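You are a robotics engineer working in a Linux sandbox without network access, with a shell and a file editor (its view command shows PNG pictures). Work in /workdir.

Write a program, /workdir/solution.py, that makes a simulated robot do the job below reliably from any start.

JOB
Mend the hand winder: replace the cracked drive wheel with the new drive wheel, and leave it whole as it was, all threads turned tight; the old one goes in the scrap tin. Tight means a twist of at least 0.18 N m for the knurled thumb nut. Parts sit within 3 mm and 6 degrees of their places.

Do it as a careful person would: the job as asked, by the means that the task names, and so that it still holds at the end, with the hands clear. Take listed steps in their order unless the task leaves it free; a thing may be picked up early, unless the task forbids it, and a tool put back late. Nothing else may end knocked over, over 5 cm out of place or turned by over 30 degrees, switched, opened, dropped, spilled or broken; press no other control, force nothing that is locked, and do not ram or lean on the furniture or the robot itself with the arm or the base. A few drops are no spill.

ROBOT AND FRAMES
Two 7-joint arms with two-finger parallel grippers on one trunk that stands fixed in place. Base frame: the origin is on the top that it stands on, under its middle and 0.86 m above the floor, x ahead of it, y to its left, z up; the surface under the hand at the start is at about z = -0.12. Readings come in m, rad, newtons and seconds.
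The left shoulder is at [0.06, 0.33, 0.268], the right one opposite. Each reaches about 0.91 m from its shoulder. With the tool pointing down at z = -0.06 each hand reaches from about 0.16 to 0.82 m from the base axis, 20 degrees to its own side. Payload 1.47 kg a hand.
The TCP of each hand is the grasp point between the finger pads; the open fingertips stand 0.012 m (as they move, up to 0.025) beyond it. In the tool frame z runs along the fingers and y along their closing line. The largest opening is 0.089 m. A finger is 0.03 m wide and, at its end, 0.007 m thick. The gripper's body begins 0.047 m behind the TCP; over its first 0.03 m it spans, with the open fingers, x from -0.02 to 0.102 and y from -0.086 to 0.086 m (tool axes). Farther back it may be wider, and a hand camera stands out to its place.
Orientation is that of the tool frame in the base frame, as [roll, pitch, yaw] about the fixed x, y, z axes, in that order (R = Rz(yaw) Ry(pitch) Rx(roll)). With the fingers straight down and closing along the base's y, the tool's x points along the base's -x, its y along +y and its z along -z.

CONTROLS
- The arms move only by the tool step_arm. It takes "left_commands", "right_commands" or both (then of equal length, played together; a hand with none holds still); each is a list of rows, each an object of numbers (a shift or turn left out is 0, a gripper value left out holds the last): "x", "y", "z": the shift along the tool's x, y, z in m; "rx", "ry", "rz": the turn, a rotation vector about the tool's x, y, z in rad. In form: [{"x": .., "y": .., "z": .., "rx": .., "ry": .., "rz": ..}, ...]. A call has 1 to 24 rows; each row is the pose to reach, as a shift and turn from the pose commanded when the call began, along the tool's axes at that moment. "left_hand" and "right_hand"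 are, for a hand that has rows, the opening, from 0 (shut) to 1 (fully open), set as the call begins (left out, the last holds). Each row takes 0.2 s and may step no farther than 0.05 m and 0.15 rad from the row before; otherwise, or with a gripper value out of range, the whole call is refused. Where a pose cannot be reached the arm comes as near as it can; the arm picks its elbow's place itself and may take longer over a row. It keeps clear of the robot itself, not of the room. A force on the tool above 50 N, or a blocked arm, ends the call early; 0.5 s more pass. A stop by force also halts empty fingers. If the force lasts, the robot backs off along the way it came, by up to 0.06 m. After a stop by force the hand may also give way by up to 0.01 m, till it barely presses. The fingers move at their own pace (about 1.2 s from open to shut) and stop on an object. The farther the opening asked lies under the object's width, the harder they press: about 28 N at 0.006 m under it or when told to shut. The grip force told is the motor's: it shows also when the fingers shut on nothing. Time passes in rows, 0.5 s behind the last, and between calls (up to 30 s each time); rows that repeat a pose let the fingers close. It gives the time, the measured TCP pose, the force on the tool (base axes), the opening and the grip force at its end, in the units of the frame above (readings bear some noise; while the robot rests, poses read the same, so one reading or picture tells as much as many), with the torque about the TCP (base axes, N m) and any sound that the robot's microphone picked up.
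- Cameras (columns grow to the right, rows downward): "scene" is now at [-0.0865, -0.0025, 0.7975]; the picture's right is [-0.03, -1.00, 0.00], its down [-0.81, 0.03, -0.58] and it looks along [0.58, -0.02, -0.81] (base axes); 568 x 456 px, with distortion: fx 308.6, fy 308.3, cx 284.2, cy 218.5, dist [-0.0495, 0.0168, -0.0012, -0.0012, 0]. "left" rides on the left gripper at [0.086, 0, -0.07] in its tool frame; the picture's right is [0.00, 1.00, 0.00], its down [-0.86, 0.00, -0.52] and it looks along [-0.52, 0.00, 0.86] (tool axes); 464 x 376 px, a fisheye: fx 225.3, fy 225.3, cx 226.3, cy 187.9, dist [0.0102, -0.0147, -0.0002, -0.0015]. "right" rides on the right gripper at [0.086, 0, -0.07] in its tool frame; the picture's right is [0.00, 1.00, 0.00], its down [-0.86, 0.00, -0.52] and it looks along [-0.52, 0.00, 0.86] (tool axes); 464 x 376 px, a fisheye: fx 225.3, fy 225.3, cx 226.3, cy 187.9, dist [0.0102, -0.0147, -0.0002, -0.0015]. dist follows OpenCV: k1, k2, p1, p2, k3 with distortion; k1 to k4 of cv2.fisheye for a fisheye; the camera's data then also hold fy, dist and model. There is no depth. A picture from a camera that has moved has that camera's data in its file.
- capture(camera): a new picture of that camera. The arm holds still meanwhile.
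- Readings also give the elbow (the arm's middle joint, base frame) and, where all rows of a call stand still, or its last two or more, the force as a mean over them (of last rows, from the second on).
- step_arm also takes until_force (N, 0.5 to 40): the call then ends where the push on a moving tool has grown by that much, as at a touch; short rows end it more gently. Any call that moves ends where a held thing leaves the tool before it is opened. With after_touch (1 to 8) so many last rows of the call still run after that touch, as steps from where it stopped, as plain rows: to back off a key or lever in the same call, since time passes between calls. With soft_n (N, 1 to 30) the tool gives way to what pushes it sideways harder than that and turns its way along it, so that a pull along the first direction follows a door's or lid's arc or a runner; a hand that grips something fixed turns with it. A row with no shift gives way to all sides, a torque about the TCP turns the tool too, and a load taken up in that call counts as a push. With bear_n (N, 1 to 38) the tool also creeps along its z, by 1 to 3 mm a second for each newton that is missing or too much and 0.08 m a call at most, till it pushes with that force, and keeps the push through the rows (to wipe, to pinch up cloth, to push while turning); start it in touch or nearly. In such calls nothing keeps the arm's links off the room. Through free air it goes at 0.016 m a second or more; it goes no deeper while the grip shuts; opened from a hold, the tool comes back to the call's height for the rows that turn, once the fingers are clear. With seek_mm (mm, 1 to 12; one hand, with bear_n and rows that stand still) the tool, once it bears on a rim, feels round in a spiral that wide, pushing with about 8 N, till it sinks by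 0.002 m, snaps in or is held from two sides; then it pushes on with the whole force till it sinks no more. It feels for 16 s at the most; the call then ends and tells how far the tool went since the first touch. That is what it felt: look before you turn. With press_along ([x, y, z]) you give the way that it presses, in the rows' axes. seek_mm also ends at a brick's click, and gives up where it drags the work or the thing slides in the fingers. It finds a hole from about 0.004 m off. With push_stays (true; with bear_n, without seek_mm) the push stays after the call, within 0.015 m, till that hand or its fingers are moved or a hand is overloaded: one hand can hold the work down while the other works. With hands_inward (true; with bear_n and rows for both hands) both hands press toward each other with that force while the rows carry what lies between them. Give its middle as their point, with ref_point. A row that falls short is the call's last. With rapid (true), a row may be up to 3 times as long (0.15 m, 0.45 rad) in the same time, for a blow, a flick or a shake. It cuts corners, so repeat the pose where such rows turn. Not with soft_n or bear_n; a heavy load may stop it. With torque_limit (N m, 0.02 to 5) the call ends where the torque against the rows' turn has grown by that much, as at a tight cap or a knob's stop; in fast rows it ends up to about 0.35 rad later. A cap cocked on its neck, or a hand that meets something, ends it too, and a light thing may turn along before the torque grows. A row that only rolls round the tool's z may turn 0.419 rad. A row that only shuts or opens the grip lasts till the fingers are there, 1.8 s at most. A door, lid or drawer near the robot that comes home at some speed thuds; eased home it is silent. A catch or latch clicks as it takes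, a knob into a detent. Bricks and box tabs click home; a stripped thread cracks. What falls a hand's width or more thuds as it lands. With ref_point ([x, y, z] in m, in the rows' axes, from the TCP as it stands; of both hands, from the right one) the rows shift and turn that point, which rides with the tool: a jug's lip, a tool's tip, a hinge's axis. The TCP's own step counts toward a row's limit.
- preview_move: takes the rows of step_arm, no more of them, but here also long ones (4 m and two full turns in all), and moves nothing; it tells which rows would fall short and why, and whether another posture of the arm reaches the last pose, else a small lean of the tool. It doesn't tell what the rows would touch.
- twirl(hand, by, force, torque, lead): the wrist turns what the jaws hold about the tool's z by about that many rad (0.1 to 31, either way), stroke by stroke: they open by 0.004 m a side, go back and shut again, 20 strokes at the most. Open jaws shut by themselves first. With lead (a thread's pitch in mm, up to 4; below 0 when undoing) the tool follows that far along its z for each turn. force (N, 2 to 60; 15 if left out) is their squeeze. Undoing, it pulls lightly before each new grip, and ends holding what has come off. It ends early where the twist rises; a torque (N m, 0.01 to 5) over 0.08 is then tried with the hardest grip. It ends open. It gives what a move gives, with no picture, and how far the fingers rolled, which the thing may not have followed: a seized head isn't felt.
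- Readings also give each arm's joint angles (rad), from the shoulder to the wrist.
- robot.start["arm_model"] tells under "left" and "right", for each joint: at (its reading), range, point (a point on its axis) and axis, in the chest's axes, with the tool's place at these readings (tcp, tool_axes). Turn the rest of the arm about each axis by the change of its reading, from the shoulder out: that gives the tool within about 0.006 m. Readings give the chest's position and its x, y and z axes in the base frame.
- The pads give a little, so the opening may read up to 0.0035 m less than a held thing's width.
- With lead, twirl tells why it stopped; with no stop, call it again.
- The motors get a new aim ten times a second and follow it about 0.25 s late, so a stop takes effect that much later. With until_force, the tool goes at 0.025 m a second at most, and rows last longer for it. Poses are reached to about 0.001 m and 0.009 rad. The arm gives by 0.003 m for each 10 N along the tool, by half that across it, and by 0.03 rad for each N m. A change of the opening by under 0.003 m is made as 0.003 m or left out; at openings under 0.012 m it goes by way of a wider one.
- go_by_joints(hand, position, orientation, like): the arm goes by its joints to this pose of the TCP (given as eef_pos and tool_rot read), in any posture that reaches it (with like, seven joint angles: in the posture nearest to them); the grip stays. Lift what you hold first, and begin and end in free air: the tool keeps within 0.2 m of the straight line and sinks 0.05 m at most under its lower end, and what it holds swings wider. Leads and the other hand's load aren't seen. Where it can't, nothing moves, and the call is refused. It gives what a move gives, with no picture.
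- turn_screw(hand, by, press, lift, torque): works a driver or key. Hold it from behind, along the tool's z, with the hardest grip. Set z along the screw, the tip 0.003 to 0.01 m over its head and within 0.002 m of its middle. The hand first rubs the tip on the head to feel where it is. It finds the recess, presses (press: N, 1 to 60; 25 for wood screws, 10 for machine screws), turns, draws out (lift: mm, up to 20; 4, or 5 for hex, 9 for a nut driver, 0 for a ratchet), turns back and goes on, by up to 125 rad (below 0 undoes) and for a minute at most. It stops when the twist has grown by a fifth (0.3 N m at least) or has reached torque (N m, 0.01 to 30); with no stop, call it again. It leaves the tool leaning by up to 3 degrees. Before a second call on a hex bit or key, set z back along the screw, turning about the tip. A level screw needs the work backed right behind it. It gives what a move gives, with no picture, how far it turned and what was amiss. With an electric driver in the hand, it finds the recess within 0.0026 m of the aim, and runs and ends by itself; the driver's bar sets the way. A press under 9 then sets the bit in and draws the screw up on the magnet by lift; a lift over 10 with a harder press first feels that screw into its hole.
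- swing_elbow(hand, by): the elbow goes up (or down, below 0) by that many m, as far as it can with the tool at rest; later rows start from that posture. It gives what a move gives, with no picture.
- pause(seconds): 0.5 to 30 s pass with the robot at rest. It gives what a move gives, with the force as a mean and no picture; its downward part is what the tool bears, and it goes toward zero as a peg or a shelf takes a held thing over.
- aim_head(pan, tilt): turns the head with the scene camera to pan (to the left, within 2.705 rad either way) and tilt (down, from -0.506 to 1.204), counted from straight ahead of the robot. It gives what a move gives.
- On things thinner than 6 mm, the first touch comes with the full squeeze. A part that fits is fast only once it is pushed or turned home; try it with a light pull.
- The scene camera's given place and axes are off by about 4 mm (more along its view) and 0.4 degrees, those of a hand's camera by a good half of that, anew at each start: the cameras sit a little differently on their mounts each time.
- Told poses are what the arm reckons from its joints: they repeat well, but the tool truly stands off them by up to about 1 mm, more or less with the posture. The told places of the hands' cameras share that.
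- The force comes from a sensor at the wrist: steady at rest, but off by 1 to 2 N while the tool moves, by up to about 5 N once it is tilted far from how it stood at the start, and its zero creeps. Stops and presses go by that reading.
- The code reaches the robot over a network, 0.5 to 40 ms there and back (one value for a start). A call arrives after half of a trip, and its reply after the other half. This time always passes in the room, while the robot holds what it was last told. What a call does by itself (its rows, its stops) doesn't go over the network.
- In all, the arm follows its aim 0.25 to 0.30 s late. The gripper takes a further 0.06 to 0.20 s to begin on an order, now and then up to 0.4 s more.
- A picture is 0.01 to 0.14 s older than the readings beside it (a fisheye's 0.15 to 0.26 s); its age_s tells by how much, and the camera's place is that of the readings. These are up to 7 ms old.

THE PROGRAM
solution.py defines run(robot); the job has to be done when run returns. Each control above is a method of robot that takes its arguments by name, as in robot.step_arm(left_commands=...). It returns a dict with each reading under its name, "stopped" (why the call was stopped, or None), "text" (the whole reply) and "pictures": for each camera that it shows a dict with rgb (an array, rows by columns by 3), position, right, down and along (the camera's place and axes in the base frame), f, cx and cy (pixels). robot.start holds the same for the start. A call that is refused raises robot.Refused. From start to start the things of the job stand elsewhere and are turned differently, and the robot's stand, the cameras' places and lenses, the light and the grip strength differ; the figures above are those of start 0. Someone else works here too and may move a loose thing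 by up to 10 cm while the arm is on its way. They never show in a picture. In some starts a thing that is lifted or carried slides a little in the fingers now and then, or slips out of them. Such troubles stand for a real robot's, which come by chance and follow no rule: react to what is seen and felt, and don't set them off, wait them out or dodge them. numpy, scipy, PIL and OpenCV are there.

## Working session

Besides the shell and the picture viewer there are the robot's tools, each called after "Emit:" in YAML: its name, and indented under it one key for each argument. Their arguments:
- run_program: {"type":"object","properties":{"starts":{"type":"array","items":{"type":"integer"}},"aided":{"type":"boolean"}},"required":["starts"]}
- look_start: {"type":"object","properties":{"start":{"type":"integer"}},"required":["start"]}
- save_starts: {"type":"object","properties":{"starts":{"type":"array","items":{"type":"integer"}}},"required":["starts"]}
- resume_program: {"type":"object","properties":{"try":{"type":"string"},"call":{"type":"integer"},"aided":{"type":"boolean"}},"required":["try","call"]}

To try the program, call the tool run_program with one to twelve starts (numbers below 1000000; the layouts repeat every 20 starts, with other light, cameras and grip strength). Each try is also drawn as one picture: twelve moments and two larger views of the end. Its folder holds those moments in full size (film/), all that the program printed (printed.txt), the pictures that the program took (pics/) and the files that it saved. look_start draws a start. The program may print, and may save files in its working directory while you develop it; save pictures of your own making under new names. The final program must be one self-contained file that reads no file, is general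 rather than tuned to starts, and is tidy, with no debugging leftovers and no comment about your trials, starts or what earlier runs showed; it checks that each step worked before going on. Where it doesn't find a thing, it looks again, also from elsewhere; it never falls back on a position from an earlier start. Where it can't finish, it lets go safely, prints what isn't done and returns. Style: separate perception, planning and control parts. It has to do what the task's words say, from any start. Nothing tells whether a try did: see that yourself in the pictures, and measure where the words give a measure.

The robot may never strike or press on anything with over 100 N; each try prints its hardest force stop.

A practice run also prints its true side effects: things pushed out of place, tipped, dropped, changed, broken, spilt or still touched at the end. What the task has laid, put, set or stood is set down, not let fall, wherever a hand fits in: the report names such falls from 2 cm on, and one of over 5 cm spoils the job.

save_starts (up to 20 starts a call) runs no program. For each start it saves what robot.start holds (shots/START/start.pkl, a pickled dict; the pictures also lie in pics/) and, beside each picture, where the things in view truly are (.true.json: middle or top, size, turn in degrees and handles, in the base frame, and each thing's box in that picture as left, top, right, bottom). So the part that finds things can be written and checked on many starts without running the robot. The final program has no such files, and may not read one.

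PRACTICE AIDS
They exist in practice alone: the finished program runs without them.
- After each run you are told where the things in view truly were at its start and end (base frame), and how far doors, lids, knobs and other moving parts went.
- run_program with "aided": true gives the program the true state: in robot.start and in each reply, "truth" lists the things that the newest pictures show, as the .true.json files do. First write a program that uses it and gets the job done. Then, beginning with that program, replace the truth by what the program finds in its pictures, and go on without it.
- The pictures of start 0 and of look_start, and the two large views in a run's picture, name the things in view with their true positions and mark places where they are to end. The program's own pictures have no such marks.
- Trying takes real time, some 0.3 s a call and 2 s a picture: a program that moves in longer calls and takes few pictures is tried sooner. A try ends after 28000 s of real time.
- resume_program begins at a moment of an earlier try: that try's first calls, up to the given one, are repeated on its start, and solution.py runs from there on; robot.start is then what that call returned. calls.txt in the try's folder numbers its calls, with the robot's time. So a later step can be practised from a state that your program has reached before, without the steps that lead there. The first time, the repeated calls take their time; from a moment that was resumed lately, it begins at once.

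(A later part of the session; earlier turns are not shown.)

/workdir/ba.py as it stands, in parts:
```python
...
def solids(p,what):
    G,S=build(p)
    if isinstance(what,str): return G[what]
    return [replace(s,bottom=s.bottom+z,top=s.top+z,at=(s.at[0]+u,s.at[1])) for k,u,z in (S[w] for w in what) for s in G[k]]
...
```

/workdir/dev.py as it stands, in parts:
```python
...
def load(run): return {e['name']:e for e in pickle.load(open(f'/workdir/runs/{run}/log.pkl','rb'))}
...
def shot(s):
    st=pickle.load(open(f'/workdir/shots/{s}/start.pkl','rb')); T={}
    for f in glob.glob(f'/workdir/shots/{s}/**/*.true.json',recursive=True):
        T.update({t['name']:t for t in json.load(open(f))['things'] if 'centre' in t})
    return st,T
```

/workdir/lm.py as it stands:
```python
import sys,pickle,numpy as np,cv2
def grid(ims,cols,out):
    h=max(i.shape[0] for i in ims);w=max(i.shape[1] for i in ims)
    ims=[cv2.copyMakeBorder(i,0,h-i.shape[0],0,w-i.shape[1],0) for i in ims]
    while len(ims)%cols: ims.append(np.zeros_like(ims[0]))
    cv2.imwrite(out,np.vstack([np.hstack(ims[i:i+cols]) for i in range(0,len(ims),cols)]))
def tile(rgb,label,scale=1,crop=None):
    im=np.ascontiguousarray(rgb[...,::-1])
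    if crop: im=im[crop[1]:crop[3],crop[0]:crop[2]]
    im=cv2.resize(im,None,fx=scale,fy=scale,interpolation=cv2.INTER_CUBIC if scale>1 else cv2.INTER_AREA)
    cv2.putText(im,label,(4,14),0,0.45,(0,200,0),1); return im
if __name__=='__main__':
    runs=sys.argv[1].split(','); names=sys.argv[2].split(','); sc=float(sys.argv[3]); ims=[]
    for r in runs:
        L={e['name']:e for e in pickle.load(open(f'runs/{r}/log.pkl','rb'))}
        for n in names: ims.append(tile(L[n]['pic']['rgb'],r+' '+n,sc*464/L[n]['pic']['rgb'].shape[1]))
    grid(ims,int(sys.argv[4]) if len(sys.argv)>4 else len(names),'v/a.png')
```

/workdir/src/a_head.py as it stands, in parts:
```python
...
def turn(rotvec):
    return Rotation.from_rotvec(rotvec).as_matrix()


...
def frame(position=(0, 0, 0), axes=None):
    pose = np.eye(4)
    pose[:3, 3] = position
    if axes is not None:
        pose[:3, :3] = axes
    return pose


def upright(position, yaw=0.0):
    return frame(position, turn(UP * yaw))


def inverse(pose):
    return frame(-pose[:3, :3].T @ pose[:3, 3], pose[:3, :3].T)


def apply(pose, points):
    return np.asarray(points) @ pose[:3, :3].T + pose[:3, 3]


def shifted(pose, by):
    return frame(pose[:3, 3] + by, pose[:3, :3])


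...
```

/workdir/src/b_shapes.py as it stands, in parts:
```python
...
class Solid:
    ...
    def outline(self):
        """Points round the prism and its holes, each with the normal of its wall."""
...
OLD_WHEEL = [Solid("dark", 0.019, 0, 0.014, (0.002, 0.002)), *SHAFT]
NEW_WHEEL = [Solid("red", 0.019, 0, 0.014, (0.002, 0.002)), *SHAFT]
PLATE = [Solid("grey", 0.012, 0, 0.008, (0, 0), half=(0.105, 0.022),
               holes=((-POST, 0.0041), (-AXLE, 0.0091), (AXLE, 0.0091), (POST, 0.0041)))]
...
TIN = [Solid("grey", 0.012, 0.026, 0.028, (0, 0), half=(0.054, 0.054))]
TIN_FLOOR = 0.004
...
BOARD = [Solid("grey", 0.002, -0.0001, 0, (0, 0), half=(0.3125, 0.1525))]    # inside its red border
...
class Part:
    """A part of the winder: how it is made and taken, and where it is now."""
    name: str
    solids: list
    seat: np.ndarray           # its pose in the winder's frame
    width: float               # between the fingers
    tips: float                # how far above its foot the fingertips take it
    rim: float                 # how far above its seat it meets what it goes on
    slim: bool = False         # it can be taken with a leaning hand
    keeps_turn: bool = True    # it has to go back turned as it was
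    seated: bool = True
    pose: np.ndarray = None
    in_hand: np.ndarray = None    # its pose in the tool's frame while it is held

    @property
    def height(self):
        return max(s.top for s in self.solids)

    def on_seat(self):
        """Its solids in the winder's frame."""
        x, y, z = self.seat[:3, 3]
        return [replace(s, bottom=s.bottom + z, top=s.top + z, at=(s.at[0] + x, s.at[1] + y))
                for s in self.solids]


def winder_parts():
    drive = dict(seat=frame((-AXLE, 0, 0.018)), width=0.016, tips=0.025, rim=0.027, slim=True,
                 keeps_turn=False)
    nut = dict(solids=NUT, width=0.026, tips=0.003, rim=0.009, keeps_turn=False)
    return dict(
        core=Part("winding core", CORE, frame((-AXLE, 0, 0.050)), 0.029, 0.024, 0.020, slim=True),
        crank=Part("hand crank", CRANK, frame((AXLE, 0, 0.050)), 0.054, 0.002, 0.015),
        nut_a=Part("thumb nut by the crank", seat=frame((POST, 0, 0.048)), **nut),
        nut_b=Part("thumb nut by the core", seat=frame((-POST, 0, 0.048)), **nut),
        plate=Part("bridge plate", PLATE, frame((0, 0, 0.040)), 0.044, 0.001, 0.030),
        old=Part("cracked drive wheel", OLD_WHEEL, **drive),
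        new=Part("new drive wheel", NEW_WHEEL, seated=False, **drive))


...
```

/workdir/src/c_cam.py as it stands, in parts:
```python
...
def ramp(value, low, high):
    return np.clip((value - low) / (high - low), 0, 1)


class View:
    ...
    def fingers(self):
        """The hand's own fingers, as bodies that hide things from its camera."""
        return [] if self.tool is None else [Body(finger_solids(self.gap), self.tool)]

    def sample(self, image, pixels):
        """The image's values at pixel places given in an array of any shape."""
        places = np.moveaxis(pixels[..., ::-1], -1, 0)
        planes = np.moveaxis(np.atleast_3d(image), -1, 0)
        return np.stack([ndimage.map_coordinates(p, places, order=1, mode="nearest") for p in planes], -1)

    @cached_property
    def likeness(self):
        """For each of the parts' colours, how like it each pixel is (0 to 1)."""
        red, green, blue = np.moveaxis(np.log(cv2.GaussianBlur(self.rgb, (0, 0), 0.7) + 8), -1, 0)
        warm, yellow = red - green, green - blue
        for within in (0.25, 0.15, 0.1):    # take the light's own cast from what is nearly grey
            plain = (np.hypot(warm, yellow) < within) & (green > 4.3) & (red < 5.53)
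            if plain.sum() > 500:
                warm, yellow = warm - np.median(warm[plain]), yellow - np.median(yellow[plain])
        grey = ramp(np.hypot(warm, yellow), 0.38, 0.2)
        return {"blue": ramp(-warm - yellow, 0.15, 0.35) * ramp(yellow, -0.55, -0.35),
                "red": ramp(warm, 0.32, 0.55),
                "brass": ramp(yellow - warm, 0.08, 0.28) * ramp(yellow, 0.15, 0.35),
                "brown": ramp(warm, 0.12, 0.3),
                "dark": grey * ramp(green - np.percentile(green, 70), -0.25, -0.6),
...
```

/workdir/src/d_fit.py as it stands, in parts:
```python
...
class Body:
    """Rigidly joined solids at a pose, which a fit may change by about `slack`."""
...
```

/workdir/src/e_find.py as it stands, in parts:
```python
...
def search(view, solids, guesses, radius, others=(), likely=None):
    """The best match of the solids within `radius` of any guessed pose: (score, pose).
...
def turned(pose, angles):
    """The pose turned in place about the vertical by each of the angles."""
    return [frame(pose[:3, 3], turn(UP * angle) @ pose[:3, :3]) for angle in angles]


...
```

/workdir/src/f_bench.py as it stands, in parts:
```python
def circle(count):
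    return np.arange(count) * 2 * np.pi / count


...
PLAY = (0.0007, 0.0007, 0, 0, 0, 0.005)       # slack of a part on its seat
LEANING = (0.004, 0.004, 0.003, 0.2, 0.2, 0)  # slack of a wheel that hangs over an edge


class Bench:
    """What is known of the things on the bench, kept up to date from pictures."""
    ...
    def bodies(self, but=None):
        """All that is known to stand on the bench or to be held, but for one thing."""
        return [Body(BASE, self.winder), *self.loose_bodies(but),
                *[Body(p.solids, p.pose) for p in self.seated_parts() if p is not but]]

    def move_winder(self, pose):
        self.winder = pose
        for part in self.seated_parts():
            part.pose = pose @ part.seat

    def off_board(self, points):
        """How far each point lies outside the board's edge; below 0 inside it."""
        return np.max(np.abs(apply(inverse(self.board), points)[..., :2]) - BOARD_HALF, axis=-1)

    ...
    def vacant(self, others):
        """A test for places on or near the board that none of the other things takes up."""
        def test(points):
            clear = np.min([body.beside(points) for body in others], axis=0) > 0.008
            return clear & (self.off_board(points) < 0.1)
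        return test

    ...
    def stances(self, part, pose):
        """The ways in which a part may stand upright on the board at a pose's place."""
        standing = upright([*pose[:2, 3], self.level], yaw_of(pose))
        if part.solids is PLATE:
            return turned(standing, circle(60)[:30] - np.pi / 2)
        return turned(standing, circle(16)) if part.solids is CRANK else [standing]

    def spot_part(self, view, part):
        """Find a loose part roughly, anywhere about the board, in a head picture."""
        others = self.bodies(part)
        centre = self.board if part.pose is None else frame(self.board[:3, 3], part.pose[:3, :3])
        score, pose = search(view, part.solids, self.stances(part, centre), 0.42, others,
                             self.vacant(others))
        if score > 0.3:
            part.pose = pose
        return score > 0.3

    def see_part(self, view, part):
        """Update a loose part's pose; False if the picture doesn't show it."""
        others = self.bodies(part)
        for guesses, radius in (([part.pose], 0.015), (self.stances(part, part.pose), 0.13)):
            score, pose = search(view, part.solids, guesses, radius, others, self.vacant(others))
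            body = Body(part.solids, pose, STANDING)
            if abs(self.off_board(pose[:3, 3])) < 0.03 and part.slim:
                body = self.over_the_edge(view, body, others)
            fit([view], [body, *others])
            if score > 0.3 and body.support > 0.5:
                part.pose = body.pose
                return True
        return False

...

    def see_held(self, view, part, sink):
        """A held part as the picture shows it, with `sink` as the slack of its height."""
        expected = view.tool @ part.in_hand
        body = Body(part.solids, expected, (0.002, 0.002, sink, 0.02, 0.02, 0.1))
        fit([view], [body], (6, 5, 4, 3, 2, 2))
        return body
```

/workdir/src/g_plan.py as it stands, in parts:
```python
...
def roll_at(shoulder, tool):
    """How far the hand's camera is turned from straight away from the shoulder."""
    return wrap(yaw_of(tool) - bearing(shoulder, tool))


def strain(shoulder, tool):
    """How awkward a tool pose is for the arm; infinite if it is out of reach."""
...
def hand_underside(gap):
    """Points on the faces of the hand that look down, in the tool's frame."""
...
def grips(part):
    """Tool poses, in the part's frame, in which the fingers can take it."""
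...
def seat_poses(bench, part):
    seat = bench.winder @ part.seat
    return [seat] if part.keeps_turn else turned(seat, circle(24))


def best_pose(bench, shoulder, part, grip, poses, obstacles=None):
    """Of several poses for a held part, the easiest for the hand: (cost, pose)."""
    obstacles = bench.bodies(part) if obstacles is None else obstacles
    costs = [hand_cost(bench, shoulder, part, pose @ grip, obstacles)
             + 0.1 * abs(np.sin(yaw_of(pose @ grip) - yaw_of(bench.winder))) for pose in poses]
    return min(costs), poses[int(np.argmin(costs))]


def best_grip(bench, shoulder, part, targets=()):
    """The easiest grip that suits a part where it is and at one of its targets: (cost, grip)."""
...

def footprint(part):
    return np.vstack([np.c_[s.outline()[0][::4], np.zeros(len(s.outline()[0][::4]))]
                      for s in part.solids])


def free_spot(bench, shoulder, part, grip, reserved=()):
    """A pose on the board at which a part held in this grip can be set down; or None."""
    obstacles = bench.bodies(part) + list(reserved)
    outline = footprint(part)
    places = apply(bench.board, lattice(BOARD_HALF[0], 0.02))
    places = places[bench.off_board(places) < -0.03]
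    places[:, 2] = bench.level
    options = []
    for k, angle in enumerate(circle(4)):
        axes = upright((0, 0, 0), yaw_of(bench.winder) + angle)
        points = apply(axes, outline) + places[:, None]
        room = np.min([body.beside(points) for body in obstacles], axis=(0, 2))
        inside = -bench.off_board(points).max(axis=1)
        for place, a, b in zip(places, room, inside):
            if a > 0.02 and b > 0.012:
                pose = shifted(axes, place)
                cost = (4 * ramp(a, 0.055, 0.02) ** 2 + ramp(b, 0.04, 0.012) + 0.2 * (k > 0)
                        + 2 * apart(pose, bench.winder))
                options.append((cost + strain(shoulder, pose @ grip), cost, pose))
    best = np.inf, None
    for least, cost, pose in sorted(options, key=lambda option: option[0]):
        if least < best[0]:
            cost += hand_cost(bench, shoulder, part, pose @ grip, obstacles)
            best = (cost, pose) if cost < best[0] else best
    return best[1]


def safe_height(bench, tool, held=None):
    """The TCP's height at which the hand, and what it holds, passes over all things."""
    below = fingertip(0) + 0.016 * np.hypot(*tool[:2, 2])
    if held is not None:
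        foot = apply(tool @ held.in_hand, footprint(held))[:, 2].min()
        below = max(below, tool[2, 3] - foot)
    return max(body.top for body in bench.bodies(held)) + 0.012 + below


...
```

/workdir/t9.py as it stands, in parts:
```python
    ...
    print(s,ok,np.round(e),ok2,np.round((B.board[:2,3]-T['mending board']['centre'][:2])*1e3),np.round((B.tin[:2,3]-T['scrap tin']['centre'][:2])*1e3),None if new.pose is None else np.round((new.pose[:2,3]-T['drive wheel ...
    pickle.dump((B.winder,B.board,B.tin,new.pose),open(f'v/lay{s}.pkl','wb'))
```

View /workdir/runs/012_start3/film.png

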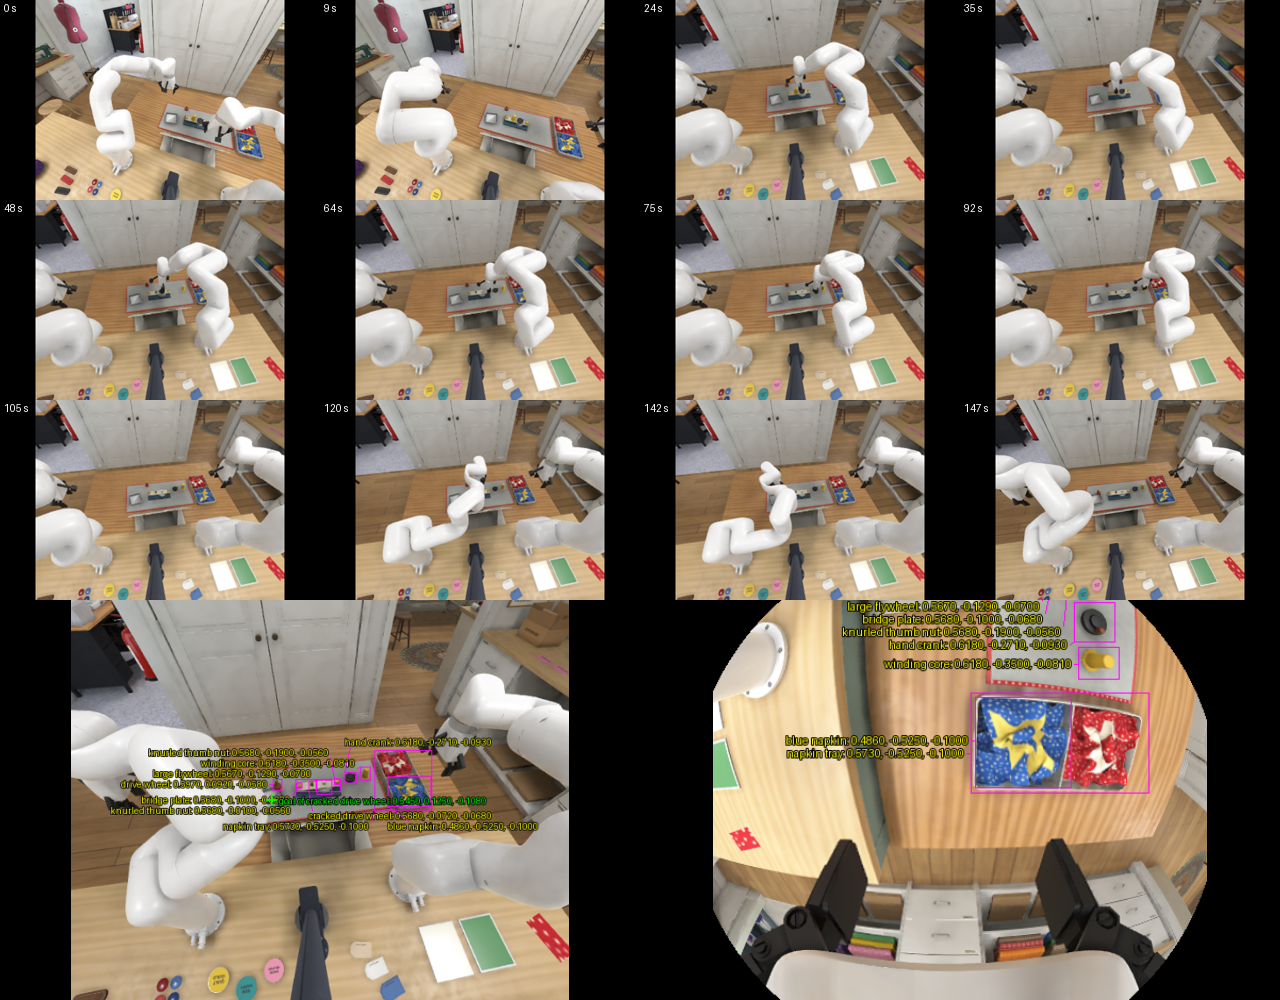

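```bash
cd /workdir; grep -h loosen runs/*/printed.txt | cut -c1-200; grep -h "^seat\|^place" runs/011_start2/printed.txt | cut -c1-220
python - <<'E'
s=open('src/f_bench.py').read()
a=s.index('    def spot_part(self'); b=s.index('    def see_part(self')
s=s[:a]+'''    def spot_part(self, view, part):
        """Find a loose part roughly, anywhere about the board, in a picture from afar."""
        others = self.bodies(part)
        centre = self.board if part.pose is None else frame(self.board[:3, 3], part.pose[:3, :3])

        def likely(points):
            return self.vacant(others)(points) * (1 - 0.5 * ramp(self.off_board(points), 0.025, 0.05))

        score, pose = search(view, part.solids, self.stances(part, centre), 0.42, others, likely)
        if score > 0.35:
            part.pose = pose
        return score > 0.35

'''+s[b:]
a=s.index('    def see_held(self')
s=s[:a]+'''    def see_held(self, view, part, in_hand, slack):
        """A held part's pose in the tool's frame, starting from a guess; None if it isn't seen."""
        body = Body(part.solids, view.tool @ in_hand, slack)
        fit([view], [body], (6, 5, 4, 3, 2, 2))
        return inverse(view.tool) @ body.pose if body.support > 0.4 else None

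    def see_grip(self, view, part):
        """Note how a part that still stands at its known height sits between the fingers."""
        in_hand = self.see_held(view, part, part.in_hand, GRIPPED)
        part.in_hand = part.in_hand if in_hand is None else in_hand
        part.looks = self.see_held(view, part, part.in_hand, SLIDING)

    def see_slide(self, view, part):
        """Follow a held part that has slid in the fingers since the last picture of it."""
        if part.looks is not None:
            looks = self.see_held(view, part, part.looks, SLIDING)
            if looks is None:
                return False
            change = looks @ inverse(part.looks)
            if np.abs(apply(looks, part.corners) - apply(part.looks, part.corners)).max() > 0.0009:
                part.in_hand, part.looks = change @ part.in_hand, looks
        return True
'''
s=s.replace('''LEANING = (0.004, 0.004, 0.003, 0.2, 0.2, 0)  # slack of a wheel that hangs over an edge
''','''LEANING = (0.004, 0.004, 0.003, 0.2, 0.2, 0)  # slack of a wheel that hangs over an edge
GRIPPED = (0.002, 0.002, 0, 0, 0, 0.03)       # slack of a part that the fingers have just shut on
SLIDING = (0.003, 0.003, 0.004, 0.02, 0.02, 0.1)
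''')
open('src/f_bench.py','w').write(s)
s=open('src/b_shapes.py').read()
s=s.replace('''    in_hand: np.ndarray = None    # its pose in the tool's frame while it is held
''','''    in_hand: np.ndarray = None    # its pose in the tool's frame while it is held
    looks: np.ndarray = None      # the same as the hand's camera alone makes it out
''').replace('''    def on_seat(self):''','''    @cached_property
    def corners(self):
        """Points round the lower and upper edges of its solids."""
        return np.array([(x, y, z) for s in self.solids for x, y in s.outline()[0][::4]
                         for z in (s.bottom, s.top)])

    def on_seat(self):''')
s=s.replace('''    @property
    def height(self):
        return max(s.top for s in self.solids)

''','')
open('src/b_shapes.py','w').write(s)
s=open('src/g_plan.py').read()
a=s.index('def footprint'); b=s.index('def free_spot')
s=s[:a]+s[b:]
s=s.replace("    outline = footprint(part)\n","").replace("apply(axes, outline)","apply(axes, part.corners[::2])").replace("footprint(held)","held.corners")
s=s.replace('''def best_pose(bench, shoulder, part, grip, poses, obstacles=None):
    """Of several poses for a held part, the easiest for the hand: (cost, pose)."""
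    obstacles = bench.bodies(part) if obstacles is None else obstacles
''','''def tin_poses(bench):
    return turned(shifted(bench.tin, TIN_FLOOR * UP), circle(24))


def best_pose(bench, shoulder, part, grip, poses):
    """Of several poses for a held part, the easiest for the hand: (cost, pose)."""
    obstacles = [b for b in bench.bodies(part) if not (b.solids is TIN and part.solids is OLD_WHEEL)]
''')
open('src/g_plan.py','w').write(s)
E
cat > t11.py <<'E'
exec(open('dev.py').read())
import time
SH={'left':np.array([0.06,0.33,0.268]),'right':np.array([0.06,-0.33,0.268])}
ims=[]
for s in (map(int,sys.argv[1:]) if len(sys.argv)>1 else range(20)):
    st,T=shot(s); t=time.time()
    B=Bench(); W,B.board,B.tin,_=pickle.load(open(f'v/lay{s}.pkl','rb')); B.move_winder(W); P=B.parts
    c=T['drive wheel']['centre']; P['new'].pose=upright([*c[:2],B.level])
    if T['drive wheel']['tilt']>5: P['new'].pose=frame([c[0]+0.01,c[1],B.level-0.002],turn([0,-0.42,0]))
    out=[]; cur=None; hands=[]
    def choose(part,targets=()):
        global cur
        o={h:best_grip(B,SH[h],part,targets) for h in SH}
        h=min(o,key=lambda h:o[h][0]+(h!=cur)*1.0); cur=h
        return h,*o[h]
    def desc(h,tool): return f"{h[0]} r{roll_at(SH[h],tool):.1f} l{np.arccos(np.clip(-tool[2,2],-1,1)):.1f}"
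    spot=None
    for k in ('core','crank','nut_a','nut_b','plate'):
        p=P[k]; h,cost,g=choose(p); d=desc(h,p.pose@g)
        res=[]
        if k!='plate':
            pl=P['plate']; res=[Body(PLATE,free_spot(B,SH[h],pl,min(grips(pl),key=lambda g:strain(SH[h],pl.pose@g))))]
        p.seated=False; p.pose=free_spot(B,SH[h],p,g,res); hands.append(apply(p.pose@g,hand_underside(p.width+0.02)))
        out.append(f"{k} {d} c{cost:.1f}")
    p=P['old']; h,cost,g=choose(p,tin_poses(B)); q=best_pose(B,SH[h],p,g,tin_poses(B))[1]; out.append(f"old {desc(h,p.pose@g)}>{desc(h,q@g)} c{cost:.1f}"); p.seated=False; p.pose=q
    sc=900; im=np.full((420,660,3),255,np.uint8)
    def px(P): l=apply(inverse(B.board),P); sg=np.sign(B.board[1,0]); return np.c_[330-sg*l[:,0]*sc,210+sg*l[:,1]*sc].astype(int)
    for b in B.bodies()+[Body(BOARD,B.board)]:
        for so in b.solids:
            o=so.outline()[0]
            for q in px(apply(b.pose,np.c_[o,np.zeros(len(o))])): cv2.circle(im,tuple(map(int,q)),1,(0,0,0) if b.solids is not NEW_WHEEL else (0,0,255),-1)
    for k in ('new','plate','nut_a','nut_b','crank','core'):
        p=P[k]; h,cost,g=choose(p,seat_poses(B,p)); q=best_pose(B,SH[h],p,g,seat_poses(B,p))[1]
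        for u in px(apply(p.pose@g,hand_underside(p.width+0.02))): cv2.circle(im,tuple(map(int,u)),0,(0,160,0) if k=='new' else (255,160,160),-1)
        out.append(f"{k} {desc(h,p.pose@g)}>{desc(h,q@g)} c{cost:.1f}"); p.seated=True; p.pose=q
    print(s,round(time.time()-t,1),' | '.join(out),flush=True)
    cv2.putText(im,str(s),(5,20),0,0.7,(0,0,0),1); ims.append(cv2.resize(im,None,fx=0.7,fy=0.7,interpolation=cv2.INTER_AREA))
grid(ims,4,'v/a.png')
E
python t11.py
```

```text
loosen t=140.1 p=[0.3818, 0.01, 0.0834] rot=[3.142, 0.004, 2.974] F=[-3.0, 0.0, 1.5] T=[-0.04, -0.05, -0.04] gap=0.0248 gf=27.9 stop=None
loosen t=140.9 p=[0.3818, 0.01, 0.0834] rot=[3.141, 0.003, 3.074] F=[-2.5, -0.5, 1.1] T=[-0.02, 0.03, -0.03] gap=0.0248 gf=27.9 stop=None
loosen t=141.6 p=[0.3818, 0.0101, 0.0834] rot=[3.142, 0.003, -3.113] F=[-2.7, -0.2, 0.9] T=[-0.07, 0.01, -0.02] gap=0.0248 gf=27.5 stop=None
loosen t=142.3 p=[0.3818, 0.0101, 0.0834] rot=[-3.142, 0.002, -3.016] F=[-2.3, -0.1, 0.9] T=[-0.06, 0.03, 0.0] gap=0.0248 gf=27.9 stop=None
seat p=[0.3809, 0.072, 0.0753] F=[-0.1, 0.2, 1.0] STOP
seat p=[0.381, 0.1003, 0.0732] F=[0.2, 0.0, -1.2] STOP
place t=424.0 p=[0.2696, 0.1701, 0.036] rot=[3.14, -0.004, -1.573] F=[0.4, 0.2, 0.1] T=[0.01, 0.1, 0.0] gap=0.0256 gf=27.9 stop=stopped 
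seat p=[0.3833, 0.129, 0.0972] F=[0.4, -0.1, 0.3] STOP left joints allow a turn about the tool's z of: [1.92, -4.189] | stopped in row 5 (left hand): the force on the tool changed by as much as was asked; the commanded p
seat p=[0.3816, 0.0708, 0.1249] F=[0.0, -0.1, -0.2] STOP left joints allow a turn about the tool's z of: [2.094, -4.014] | stopped in row 6 (left hand): the force on the tool changed by as much as was asked; the commande
0 4.0 core r r1.1 l0.0 c0.0 | crank r r1.2 l0.0 c0.0 | nut_a r r1.3 l0.0 c0.0 | nut_b r r1.0 l0.0 c0.0 | plate r r1.1 l0.0 c0.0 | old r r1.1 l0.0>r r-1.6 l0.0 c0.4 | new l r0.4 l0.2>l r-1.0 l0.2 c1.5 | plate r r-0.0 l0.0>r r1.1 l0.0 c0.1 | nut_a r r-0.5 l0.0>r r1.3 l0.0 c0.1 | nut_b r r-0.7 l0.0>r r1.0 l0.0 c0.1 | crank r r-0.3 l0.0>r r1.2 l0.0 c0.1 | core r r1.3 l0.0>r r1.1 l0.0 c0.5
1 3.7 core r r1.1 l0.0 c0.0 | crank r r1.2 l0.0 c0.0 | nut_a r r1.3 l0.0 c0.0 | nut_b r r1.0 l0.0 c0.0 | plate r r1.1 l0.0 c0.0 | old r r1.1 l0.0>r r-1.6 l0.0 c0.4 | new l r-1.3 l0.0>l r-0.9 l0.0 c0.2 | plate r r-0.0 l0.0>r r1.1 l0.0 c0.1 | nut_a r r-0.5 l0.0>r r1.3 l0.0 c0.1 | nut_b r r-0.7 l0.0>r r1.0 l0.0 c0.1 | crank r r-0.3 l0.0>r r1.2 l0.0 c0.1 | core r r1.4 l0.0>r r1.1 l0.0 c0.5
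2 4.0 core r r0.7 l0.0 c0.0 | crank r r0.6 l0.0 c0.0 | nut_a r r0.6 l0.0 c0.0 | nut_b r r0.8 l0.0 c0.0 | plate r r0.6 l0.0 c0.0 | old r r0.7 l0.0>r r1.1 l0.0 c0.2 | new r r0.9 l0.0>r r0.7 l0.0 c0.0 | plate r r0.4 l0.0>r r0.6 l0.0 c0.4 | nut_a r r1.1 l0.0>r r0.6 l0.0 c0.0 | nut_b r r1.0 l0.0>r r0.8 l0.0 c0.4 | crank l r-1.4 l0.0>l r-1.0 l0.0 c0.1 | core l r0.5 l0.0>l r1.7 l0.0 c0.3
3 4.6 core r r1.1 l0.0 c0.0 | crank r r1.2 l0.0 c0.0 | nut_a r r1.3 l0.0 c0.0 | nut_b r r1.0 l0.0 c0.0 | plate r r1.1 l0.0 c0.0 | old r r1.2 l0.2>r r0.8 l0.2 c0.9 | new r r-0.6 l0.4>r r1.3 l0.4 c2.6 | plate r r-0.0 l0.0>r r1.1 l0.0 c0.1 | nut_a r r-0.5 l0.0>r r1.3 l0.0 c0.1 | nut_b r r-0.7 l0.0>r r1.0 l0.0 c0.1 | crank r r-0.3 l0.0>r r1.2 l0.0 c0.1 | core r r1.3 l0.0>r r1.1 l0.0 c0.5
4 3.7 core r r1.1 l0.0 c0.0 | crank r r1.2 l0.0 c0.0 | nut_a r r1.3 l0.0 c0.0 | nut_b r r1.0 l0.0 c0.0 | plate r r1.1 l0.0 c0.0 | old r r1.1 l0.0>r r-1.6 l0.0 c0.4 | new r r-0.2 l0.2>r r1.2 l0.2 c1.2 | plate r r-0.0 l0.0>r r1.1 l0.0 c0.1 | nut_a r r-0.6 l0.0>r r1.3 l0.0 c0.1 | nut_b r r-0.7 l0.0>r r1.0 l0.0 c0.1 | crank r r-0.3 l0.0>r r1.2 l0.0 c0.1 | core r r1.4 l0.0>r r1.1 l0.0 c0.5
5 4.2 core r r0.6 l0.0 c0.0 | crank r r0.5 l0.0 c0.0 | nut_a r r0.5 l0.0 c0.0 | nut_b r r0.7 l0.0 c0.0 | plate r r0.6 l0.0 c0.0 | old r r0.6 l0.0>r r1.1 l0.0 c0.2 | new r r0.6 l0.0>r r0.6 l0.0 c0.0 | plate r r-1.2 l0.0>r r0.6 l0.0 c0.4 | nut_a r r-0.8 l0.0>r r0.5 l0.0 c0.1 | nut_b r r-0.6 l0.0>r r0.7 l0.0 c0.1 | crank r r-1.3 l0.0>r r0.5 l0.0 c0.1 | core r r0.8 l0.0>r r0.6 l0.0 c0.1
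6 3.9 core r r0.6 l0.0 c0.0 | crank r r0.5 l0.0 c0.0 | nut_a r r0.5 l0.0 c0.0 | nut_b r r0.7 l0.0 c0.0 | plate r r0.6 l0.0 c0.0 | old r r0.6 l0.0>r r1.1 l0.0 c0.2 | new r r-0.8 l0.0>r r0.6 l0.0 c0.1 | plate r r0.3 l0.0>r r0.6 l0.0 c0.4 | nut_a r r2.0 l0.0>r r0.5 l0.0 c0.3 | nut_b r r0.8 l0.0>r r0.7 l0.0 c0.0 | crank r r0.4 l0.0>r r0.5 l0.0 c0.5 | core r r0.8 l0.0>r r0.6 l0.0 c0.0
7 4.2 core r r0.6 l0.0 c0.0 | crank r r0.5 l0.0 c0.0 | nut_a r r0.5 l0.0 c0.0 | nut_b r r0.7 l0.0 c0.0 | plate r r0.6 l0.0 c0.0 | old r r0.6 l0.0>r r1.1 l0.0 c0.3 | new r r-0.2 l0.0>r r0.6 l0.0 c0.1 | plate r r0.4 l0.0>r r0.6 l0.0 c0.4 | nut_a r r-0.8 l0.0>r r0.5 l0.0 c0.1 | nut_b r r2.0 l0.0>r r0.7 l0.0 c0.3 | crank r r0.4 l0.0>r r0.5 l0.0 c0.8 | core r r0.9 l0.0>r r0.6 l0.0 c0.1
8 4.3 core r r1.1 l0.0 c0.0 | crank r r1.2 l0.0 c0.0 | nut_a r r1.3 l0.0 c0.0 | nut_b r r1.0 l0.0 c0.0 | plate r r1.1 l0.0 c0.0 | old r r1.1 l0.0>r r-1.6 l0.0 c0.5 | new r r-0.3 l0.2>r r1.2 l0.2 c1.1 | plate r r-0.0 l0.0>r r1.1 l0.0 c0.1 | nut_a r r-0.5 l0.0>r r1.3 l0.0 c0.1 | nut_b r r-0.7 l0.0>r r1.0 l0.0 c0.1 | crank r r-0.3 l0.0>r r1.2 l0.0 c0.1 | core r r1.3 l0.0>r r1.1 l0.0 c0.5
9 4.4 core r r0.7 l0.0 c0.0 | crank r r0.6 l0.0 c0.0 | nut_a r r0.6 l0.0 c0.0 | nut_b r r0.8 l0.0 c0.0 | plate r r0.6 l0.0 c0.0 | old r r0.7 l0.0>r r1.1 l0.0 c0.2 | new l r1.5 l0.4>l r-0.9 l0.0 c2.0 | plate l r-0.8 l0.0>l r-1.0 l0.0 c0.4 | nut_a l r-1.1 l0.0>l r-1.2 l0.0 c0.7 | nut_b l r-1.9 l0.0>l r-0.8 l0.0 c0.4 | crank l r2.4 l0.0>l r1.9 l0.0 c0.7 | core l r-0.6 l0.0>l r-0.9 l0.0 c0.0
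10 3.5 core r r0.6 l0.0 c0.0 | crank r r0.5 l0.0 c0.0 | nut_a r r0.5 l0.0 c0.0 | nut_b r r0.7 l0.0 c0.0 | plate r r0.6 l0.0 c0.0 | old r r0.6 l0.0>r r1.1 l0.0 c0.2 | new r r-0.3 l0.0>r r0.6 l0.0 c0.1 | plate r r0.3 l0.0>r r0.6 l0.0 c0.4 | nut_a r r0.9 l0.0>r r0.5 l0.0 c0.1 | nut_b r r1.9 l0.0>r r0.7 l0.0 c0.3 | crank r r0.4 l0.0>r r0.5 l0.0 c0.5 | core r r0.7 l0.0>r r0.6 l0.0 c0.0
11 3.5 core r r1.1 l0.0 c0.0 | crank r r1.2 l0.0 c0.0 | nut_a r r1.3 l0.0 c0.0 | nut_b r r1.0 l0.0 c0.0 | plate r r1.1 l0.0 c0.0 | old r r1.1 l0.0>r r-1.6 l0.0 c0.4 | new r r-0.6 l0.4>r r1.3 l0.4 c1.8 | plate r r-0.0 l0.0>r r1.1 l0.0 c0.1 | nut_a r r-0.7 l0.0>r r1.3 l0.0 c0.1 | nut_b r r-0.6 l0.0>r r1.0 l0.0 c0.1 | crank r r-0.3 l0.0>r r1.2 l0.0 c0.1 | core r r1.4 l0.0>r r1.1 l0.0 c0.5
12 3.7 core r r1.1 l0.0 c0.0 | crank r r1.2 l0.0 c0.0 | nut_a r r1.3 l0.0 c0.0 | nut_b r r1.0 l0.0 c0.0 | plate r r1.1 l0.0 c0.0 | old r r1.1 l0.0>r r-1.6 l0.0 c0.4 | new r r0.4 l0.2>r r1.2 l0.2 c0.9 | plate r r-0.0 l0.0>r r1.1 l0.0 c0.1 | nut_a r r-0.6 l0.0>r r1.3 l0.0 c0.1 | nut_b r r-0.7 l0.0>r r1.0 l0.0 c0.1 | crank r r-0.3 l0.0>r r1.2 l0.0 c0.1 | core r r1.4 l0.0>r r1.1 l0.0 c0.5
13 4.1 core r r0.6 l0.0 c0.0 | crank r r0.5 l0.0 c0.0 | nut_a r r0.5 l0.0 c0.0 | nut_b r r0.7 l0.0 c0.0 | plate r r0.6 l0.0 c0.0 | old r r0.6 l0.0>r r1.1 l0.0 c0.2 | new l r1.6 l0.4>l r-0.8 l0.0 c2.0 | plate l r-0.7 l0.0>l r-0.9 l0.0 c1.2 | nut_a l r2.2 l0.0>l r-1.1 l0.0 c0.4 | nut_b r r0.3 l0.0>r r0.7 l0.0 c0.3 | crank r r0.4 l0.0>r r0.5 l0.0 c0.5 | core r r0.7 l0.0>r r0.6 l0.0 c0.0
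14 4.7 core r r1.1 l0.0 c0.0 | crank r r1.2 l0.0 c0.0 | nut_a r r1.3 l0.0 c0.0 | nut_b r r1.0 l0.0 c0.0 | plate r r1.1 l0.0 c0.0 | old r r1.2 l0.2>r r0.9 l0.2 c0.9 | new r r-0.3 l0.6>r r1.1 l0.6 c3.6 | plate r r-0.1 l0.0>r r1.1 l0.0 c0.1 | nut_a r r-0.6 l0.0>r r1.3 l0.0 c0.1 | nut_b r r-0.4 l0.0>r r1.0 l0.0 c0.1 | crank r r-0.5 l0.0>r r1.5 l0.0 c0.2 | core r r1.4 l0.0>r r1.1 l0.0 c0.5
15 4.0 core r r1.1 l0.0 c0.0 | crank r r1.2 l0.0 c0.0 | nut_a r r1.3 l0.0 c0.0 | nut_b r r1.0 l0.0 c0.0 | plate r r1.1 l0.0 c0.0 | old r r1.1 l0.0>r r-1.6 l0.0 c0.5 | new r r-0.5 l0.2>r r1.2 l0.2 c1.5 | plate r r-0.0 l0.0>r r1.1 l0.0 c0.1 | nut_a r r-0.5 l0.0>r r1.3 l0.0 c0.1 | nut_b r r-0.7 l0.0>r r1.0 l0.0 c0.1 | crank r r-0.3 l0.0>r r1.2 l0.0 c0.1 | core r r1.4 l0.0>r r1.1 l0.0 c0.5
16 4.3 core r r1.1 l0.0 c0.0 | crank r r1.2 l0.0 c0.0 | nut_a r r1.3 l0.0 c0.0 | nut_b r r1.0 l0.0 c0.0 | plate r r1.1 l0.0 c0.0 | old r r1.1 l0.0>r r-1.6 l0.0 c0.4 | new l r-1.2 l0.0>l r-0.9 l0.0 c0.2 | plate r r-0.0 l0.0>r r1.1 l0.0 c0.1 | nut_a r r-0.5 l0.0>r r1.3 l0.0 c0.1 | nut_b r r-0.6 l0.0>r r1.0 l0.0 c0.1 | crank r r-0.3 l0.0>r r1.2 l0.0 c0.1 | core r r1.3 l0.0>r r1.1 l0.0 c0.5
17 4.1 core r r0.6 l0.0 c0.0 | crank r r0.5 l0.0 c0.0 | nut_a r r0.5 l0.0 c0.0 | nut_b r r0.7 l0.0 c0.0 | plate r r0.6 l0.0 c0.0 | old r r0.6 l0.0>r r1.1 l0.0 c0.2 | new l r1.3 l0.0>l r-0.8 l0.0 c0.2 | plate l r0.2 l0.0>l r2.3 l0.0 c1.4 | nut_a l r0.6 l0.0>l r-1.1 l0.0 c0.1 | nut_b r r-0.7 l0.0>r r0.7 l0.0 c0.1 | crank r r-1.3 l0.0>r r0.5 l0.0 c0.1 | core r r0.7 l0.0>r r0.6 l0.0 c0.0
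18 4.0 core r r0.6 l0.0 c0.0 | crank r r0.5 l0.0 c0.0 | nut_a r r0.5 l0.0 c0.0 | nut_b r r0.7 l0.0 c0.0 | plate r r0.6 l0.0 c0.0 | old r r0.6 l0.0>r r1.1 l0.0 c0.2 | new r r-0.3 l0.0>r r0.6 l0.0 c0.1 | plate r r0.3 l0.0>r r0.6 l0.0 c0.4 | nut_a r r2.0 l0.0>r r0.5 l0.0 c0.3 | nut_b r r1.9 l0.0>r r0.7 l0.0 c0.3 | crank r r0.4 l0.0>r r0.5 l0.0 c0.6 | core r r0.7 l0.0>r r0.6 l0.0 c0.0
19 4.1 core r r1.1 l0.0 c0.0 | crank r r1.2 l0.0 c0.0 | nut_a r r1.3 l0.0 c0.0 | nut_b r r1.0 l0.0 c0.0 | plate r r1.1 l0.0 c0.0 | old r r1.1 l0.0>r r-1.6 l0.0 c0.4 | new l r0.3 l0.2>l r-1.0 l0.2 c2.1 | plate r r-0.0 l0.0>r r1.1 l0.0 c0.1 | nut_a r r-0.5 l0.0>r r1.3 l0.0 c0.1 | nut_b r r-0.7 l0.0>r r1.0 l0.0 c0.1 | crank r r-0.3 l0.0>r r1.2 l0.0 c0.1 | core r r1.3 l0.0>r r1.1 l0.0 c0.5
```

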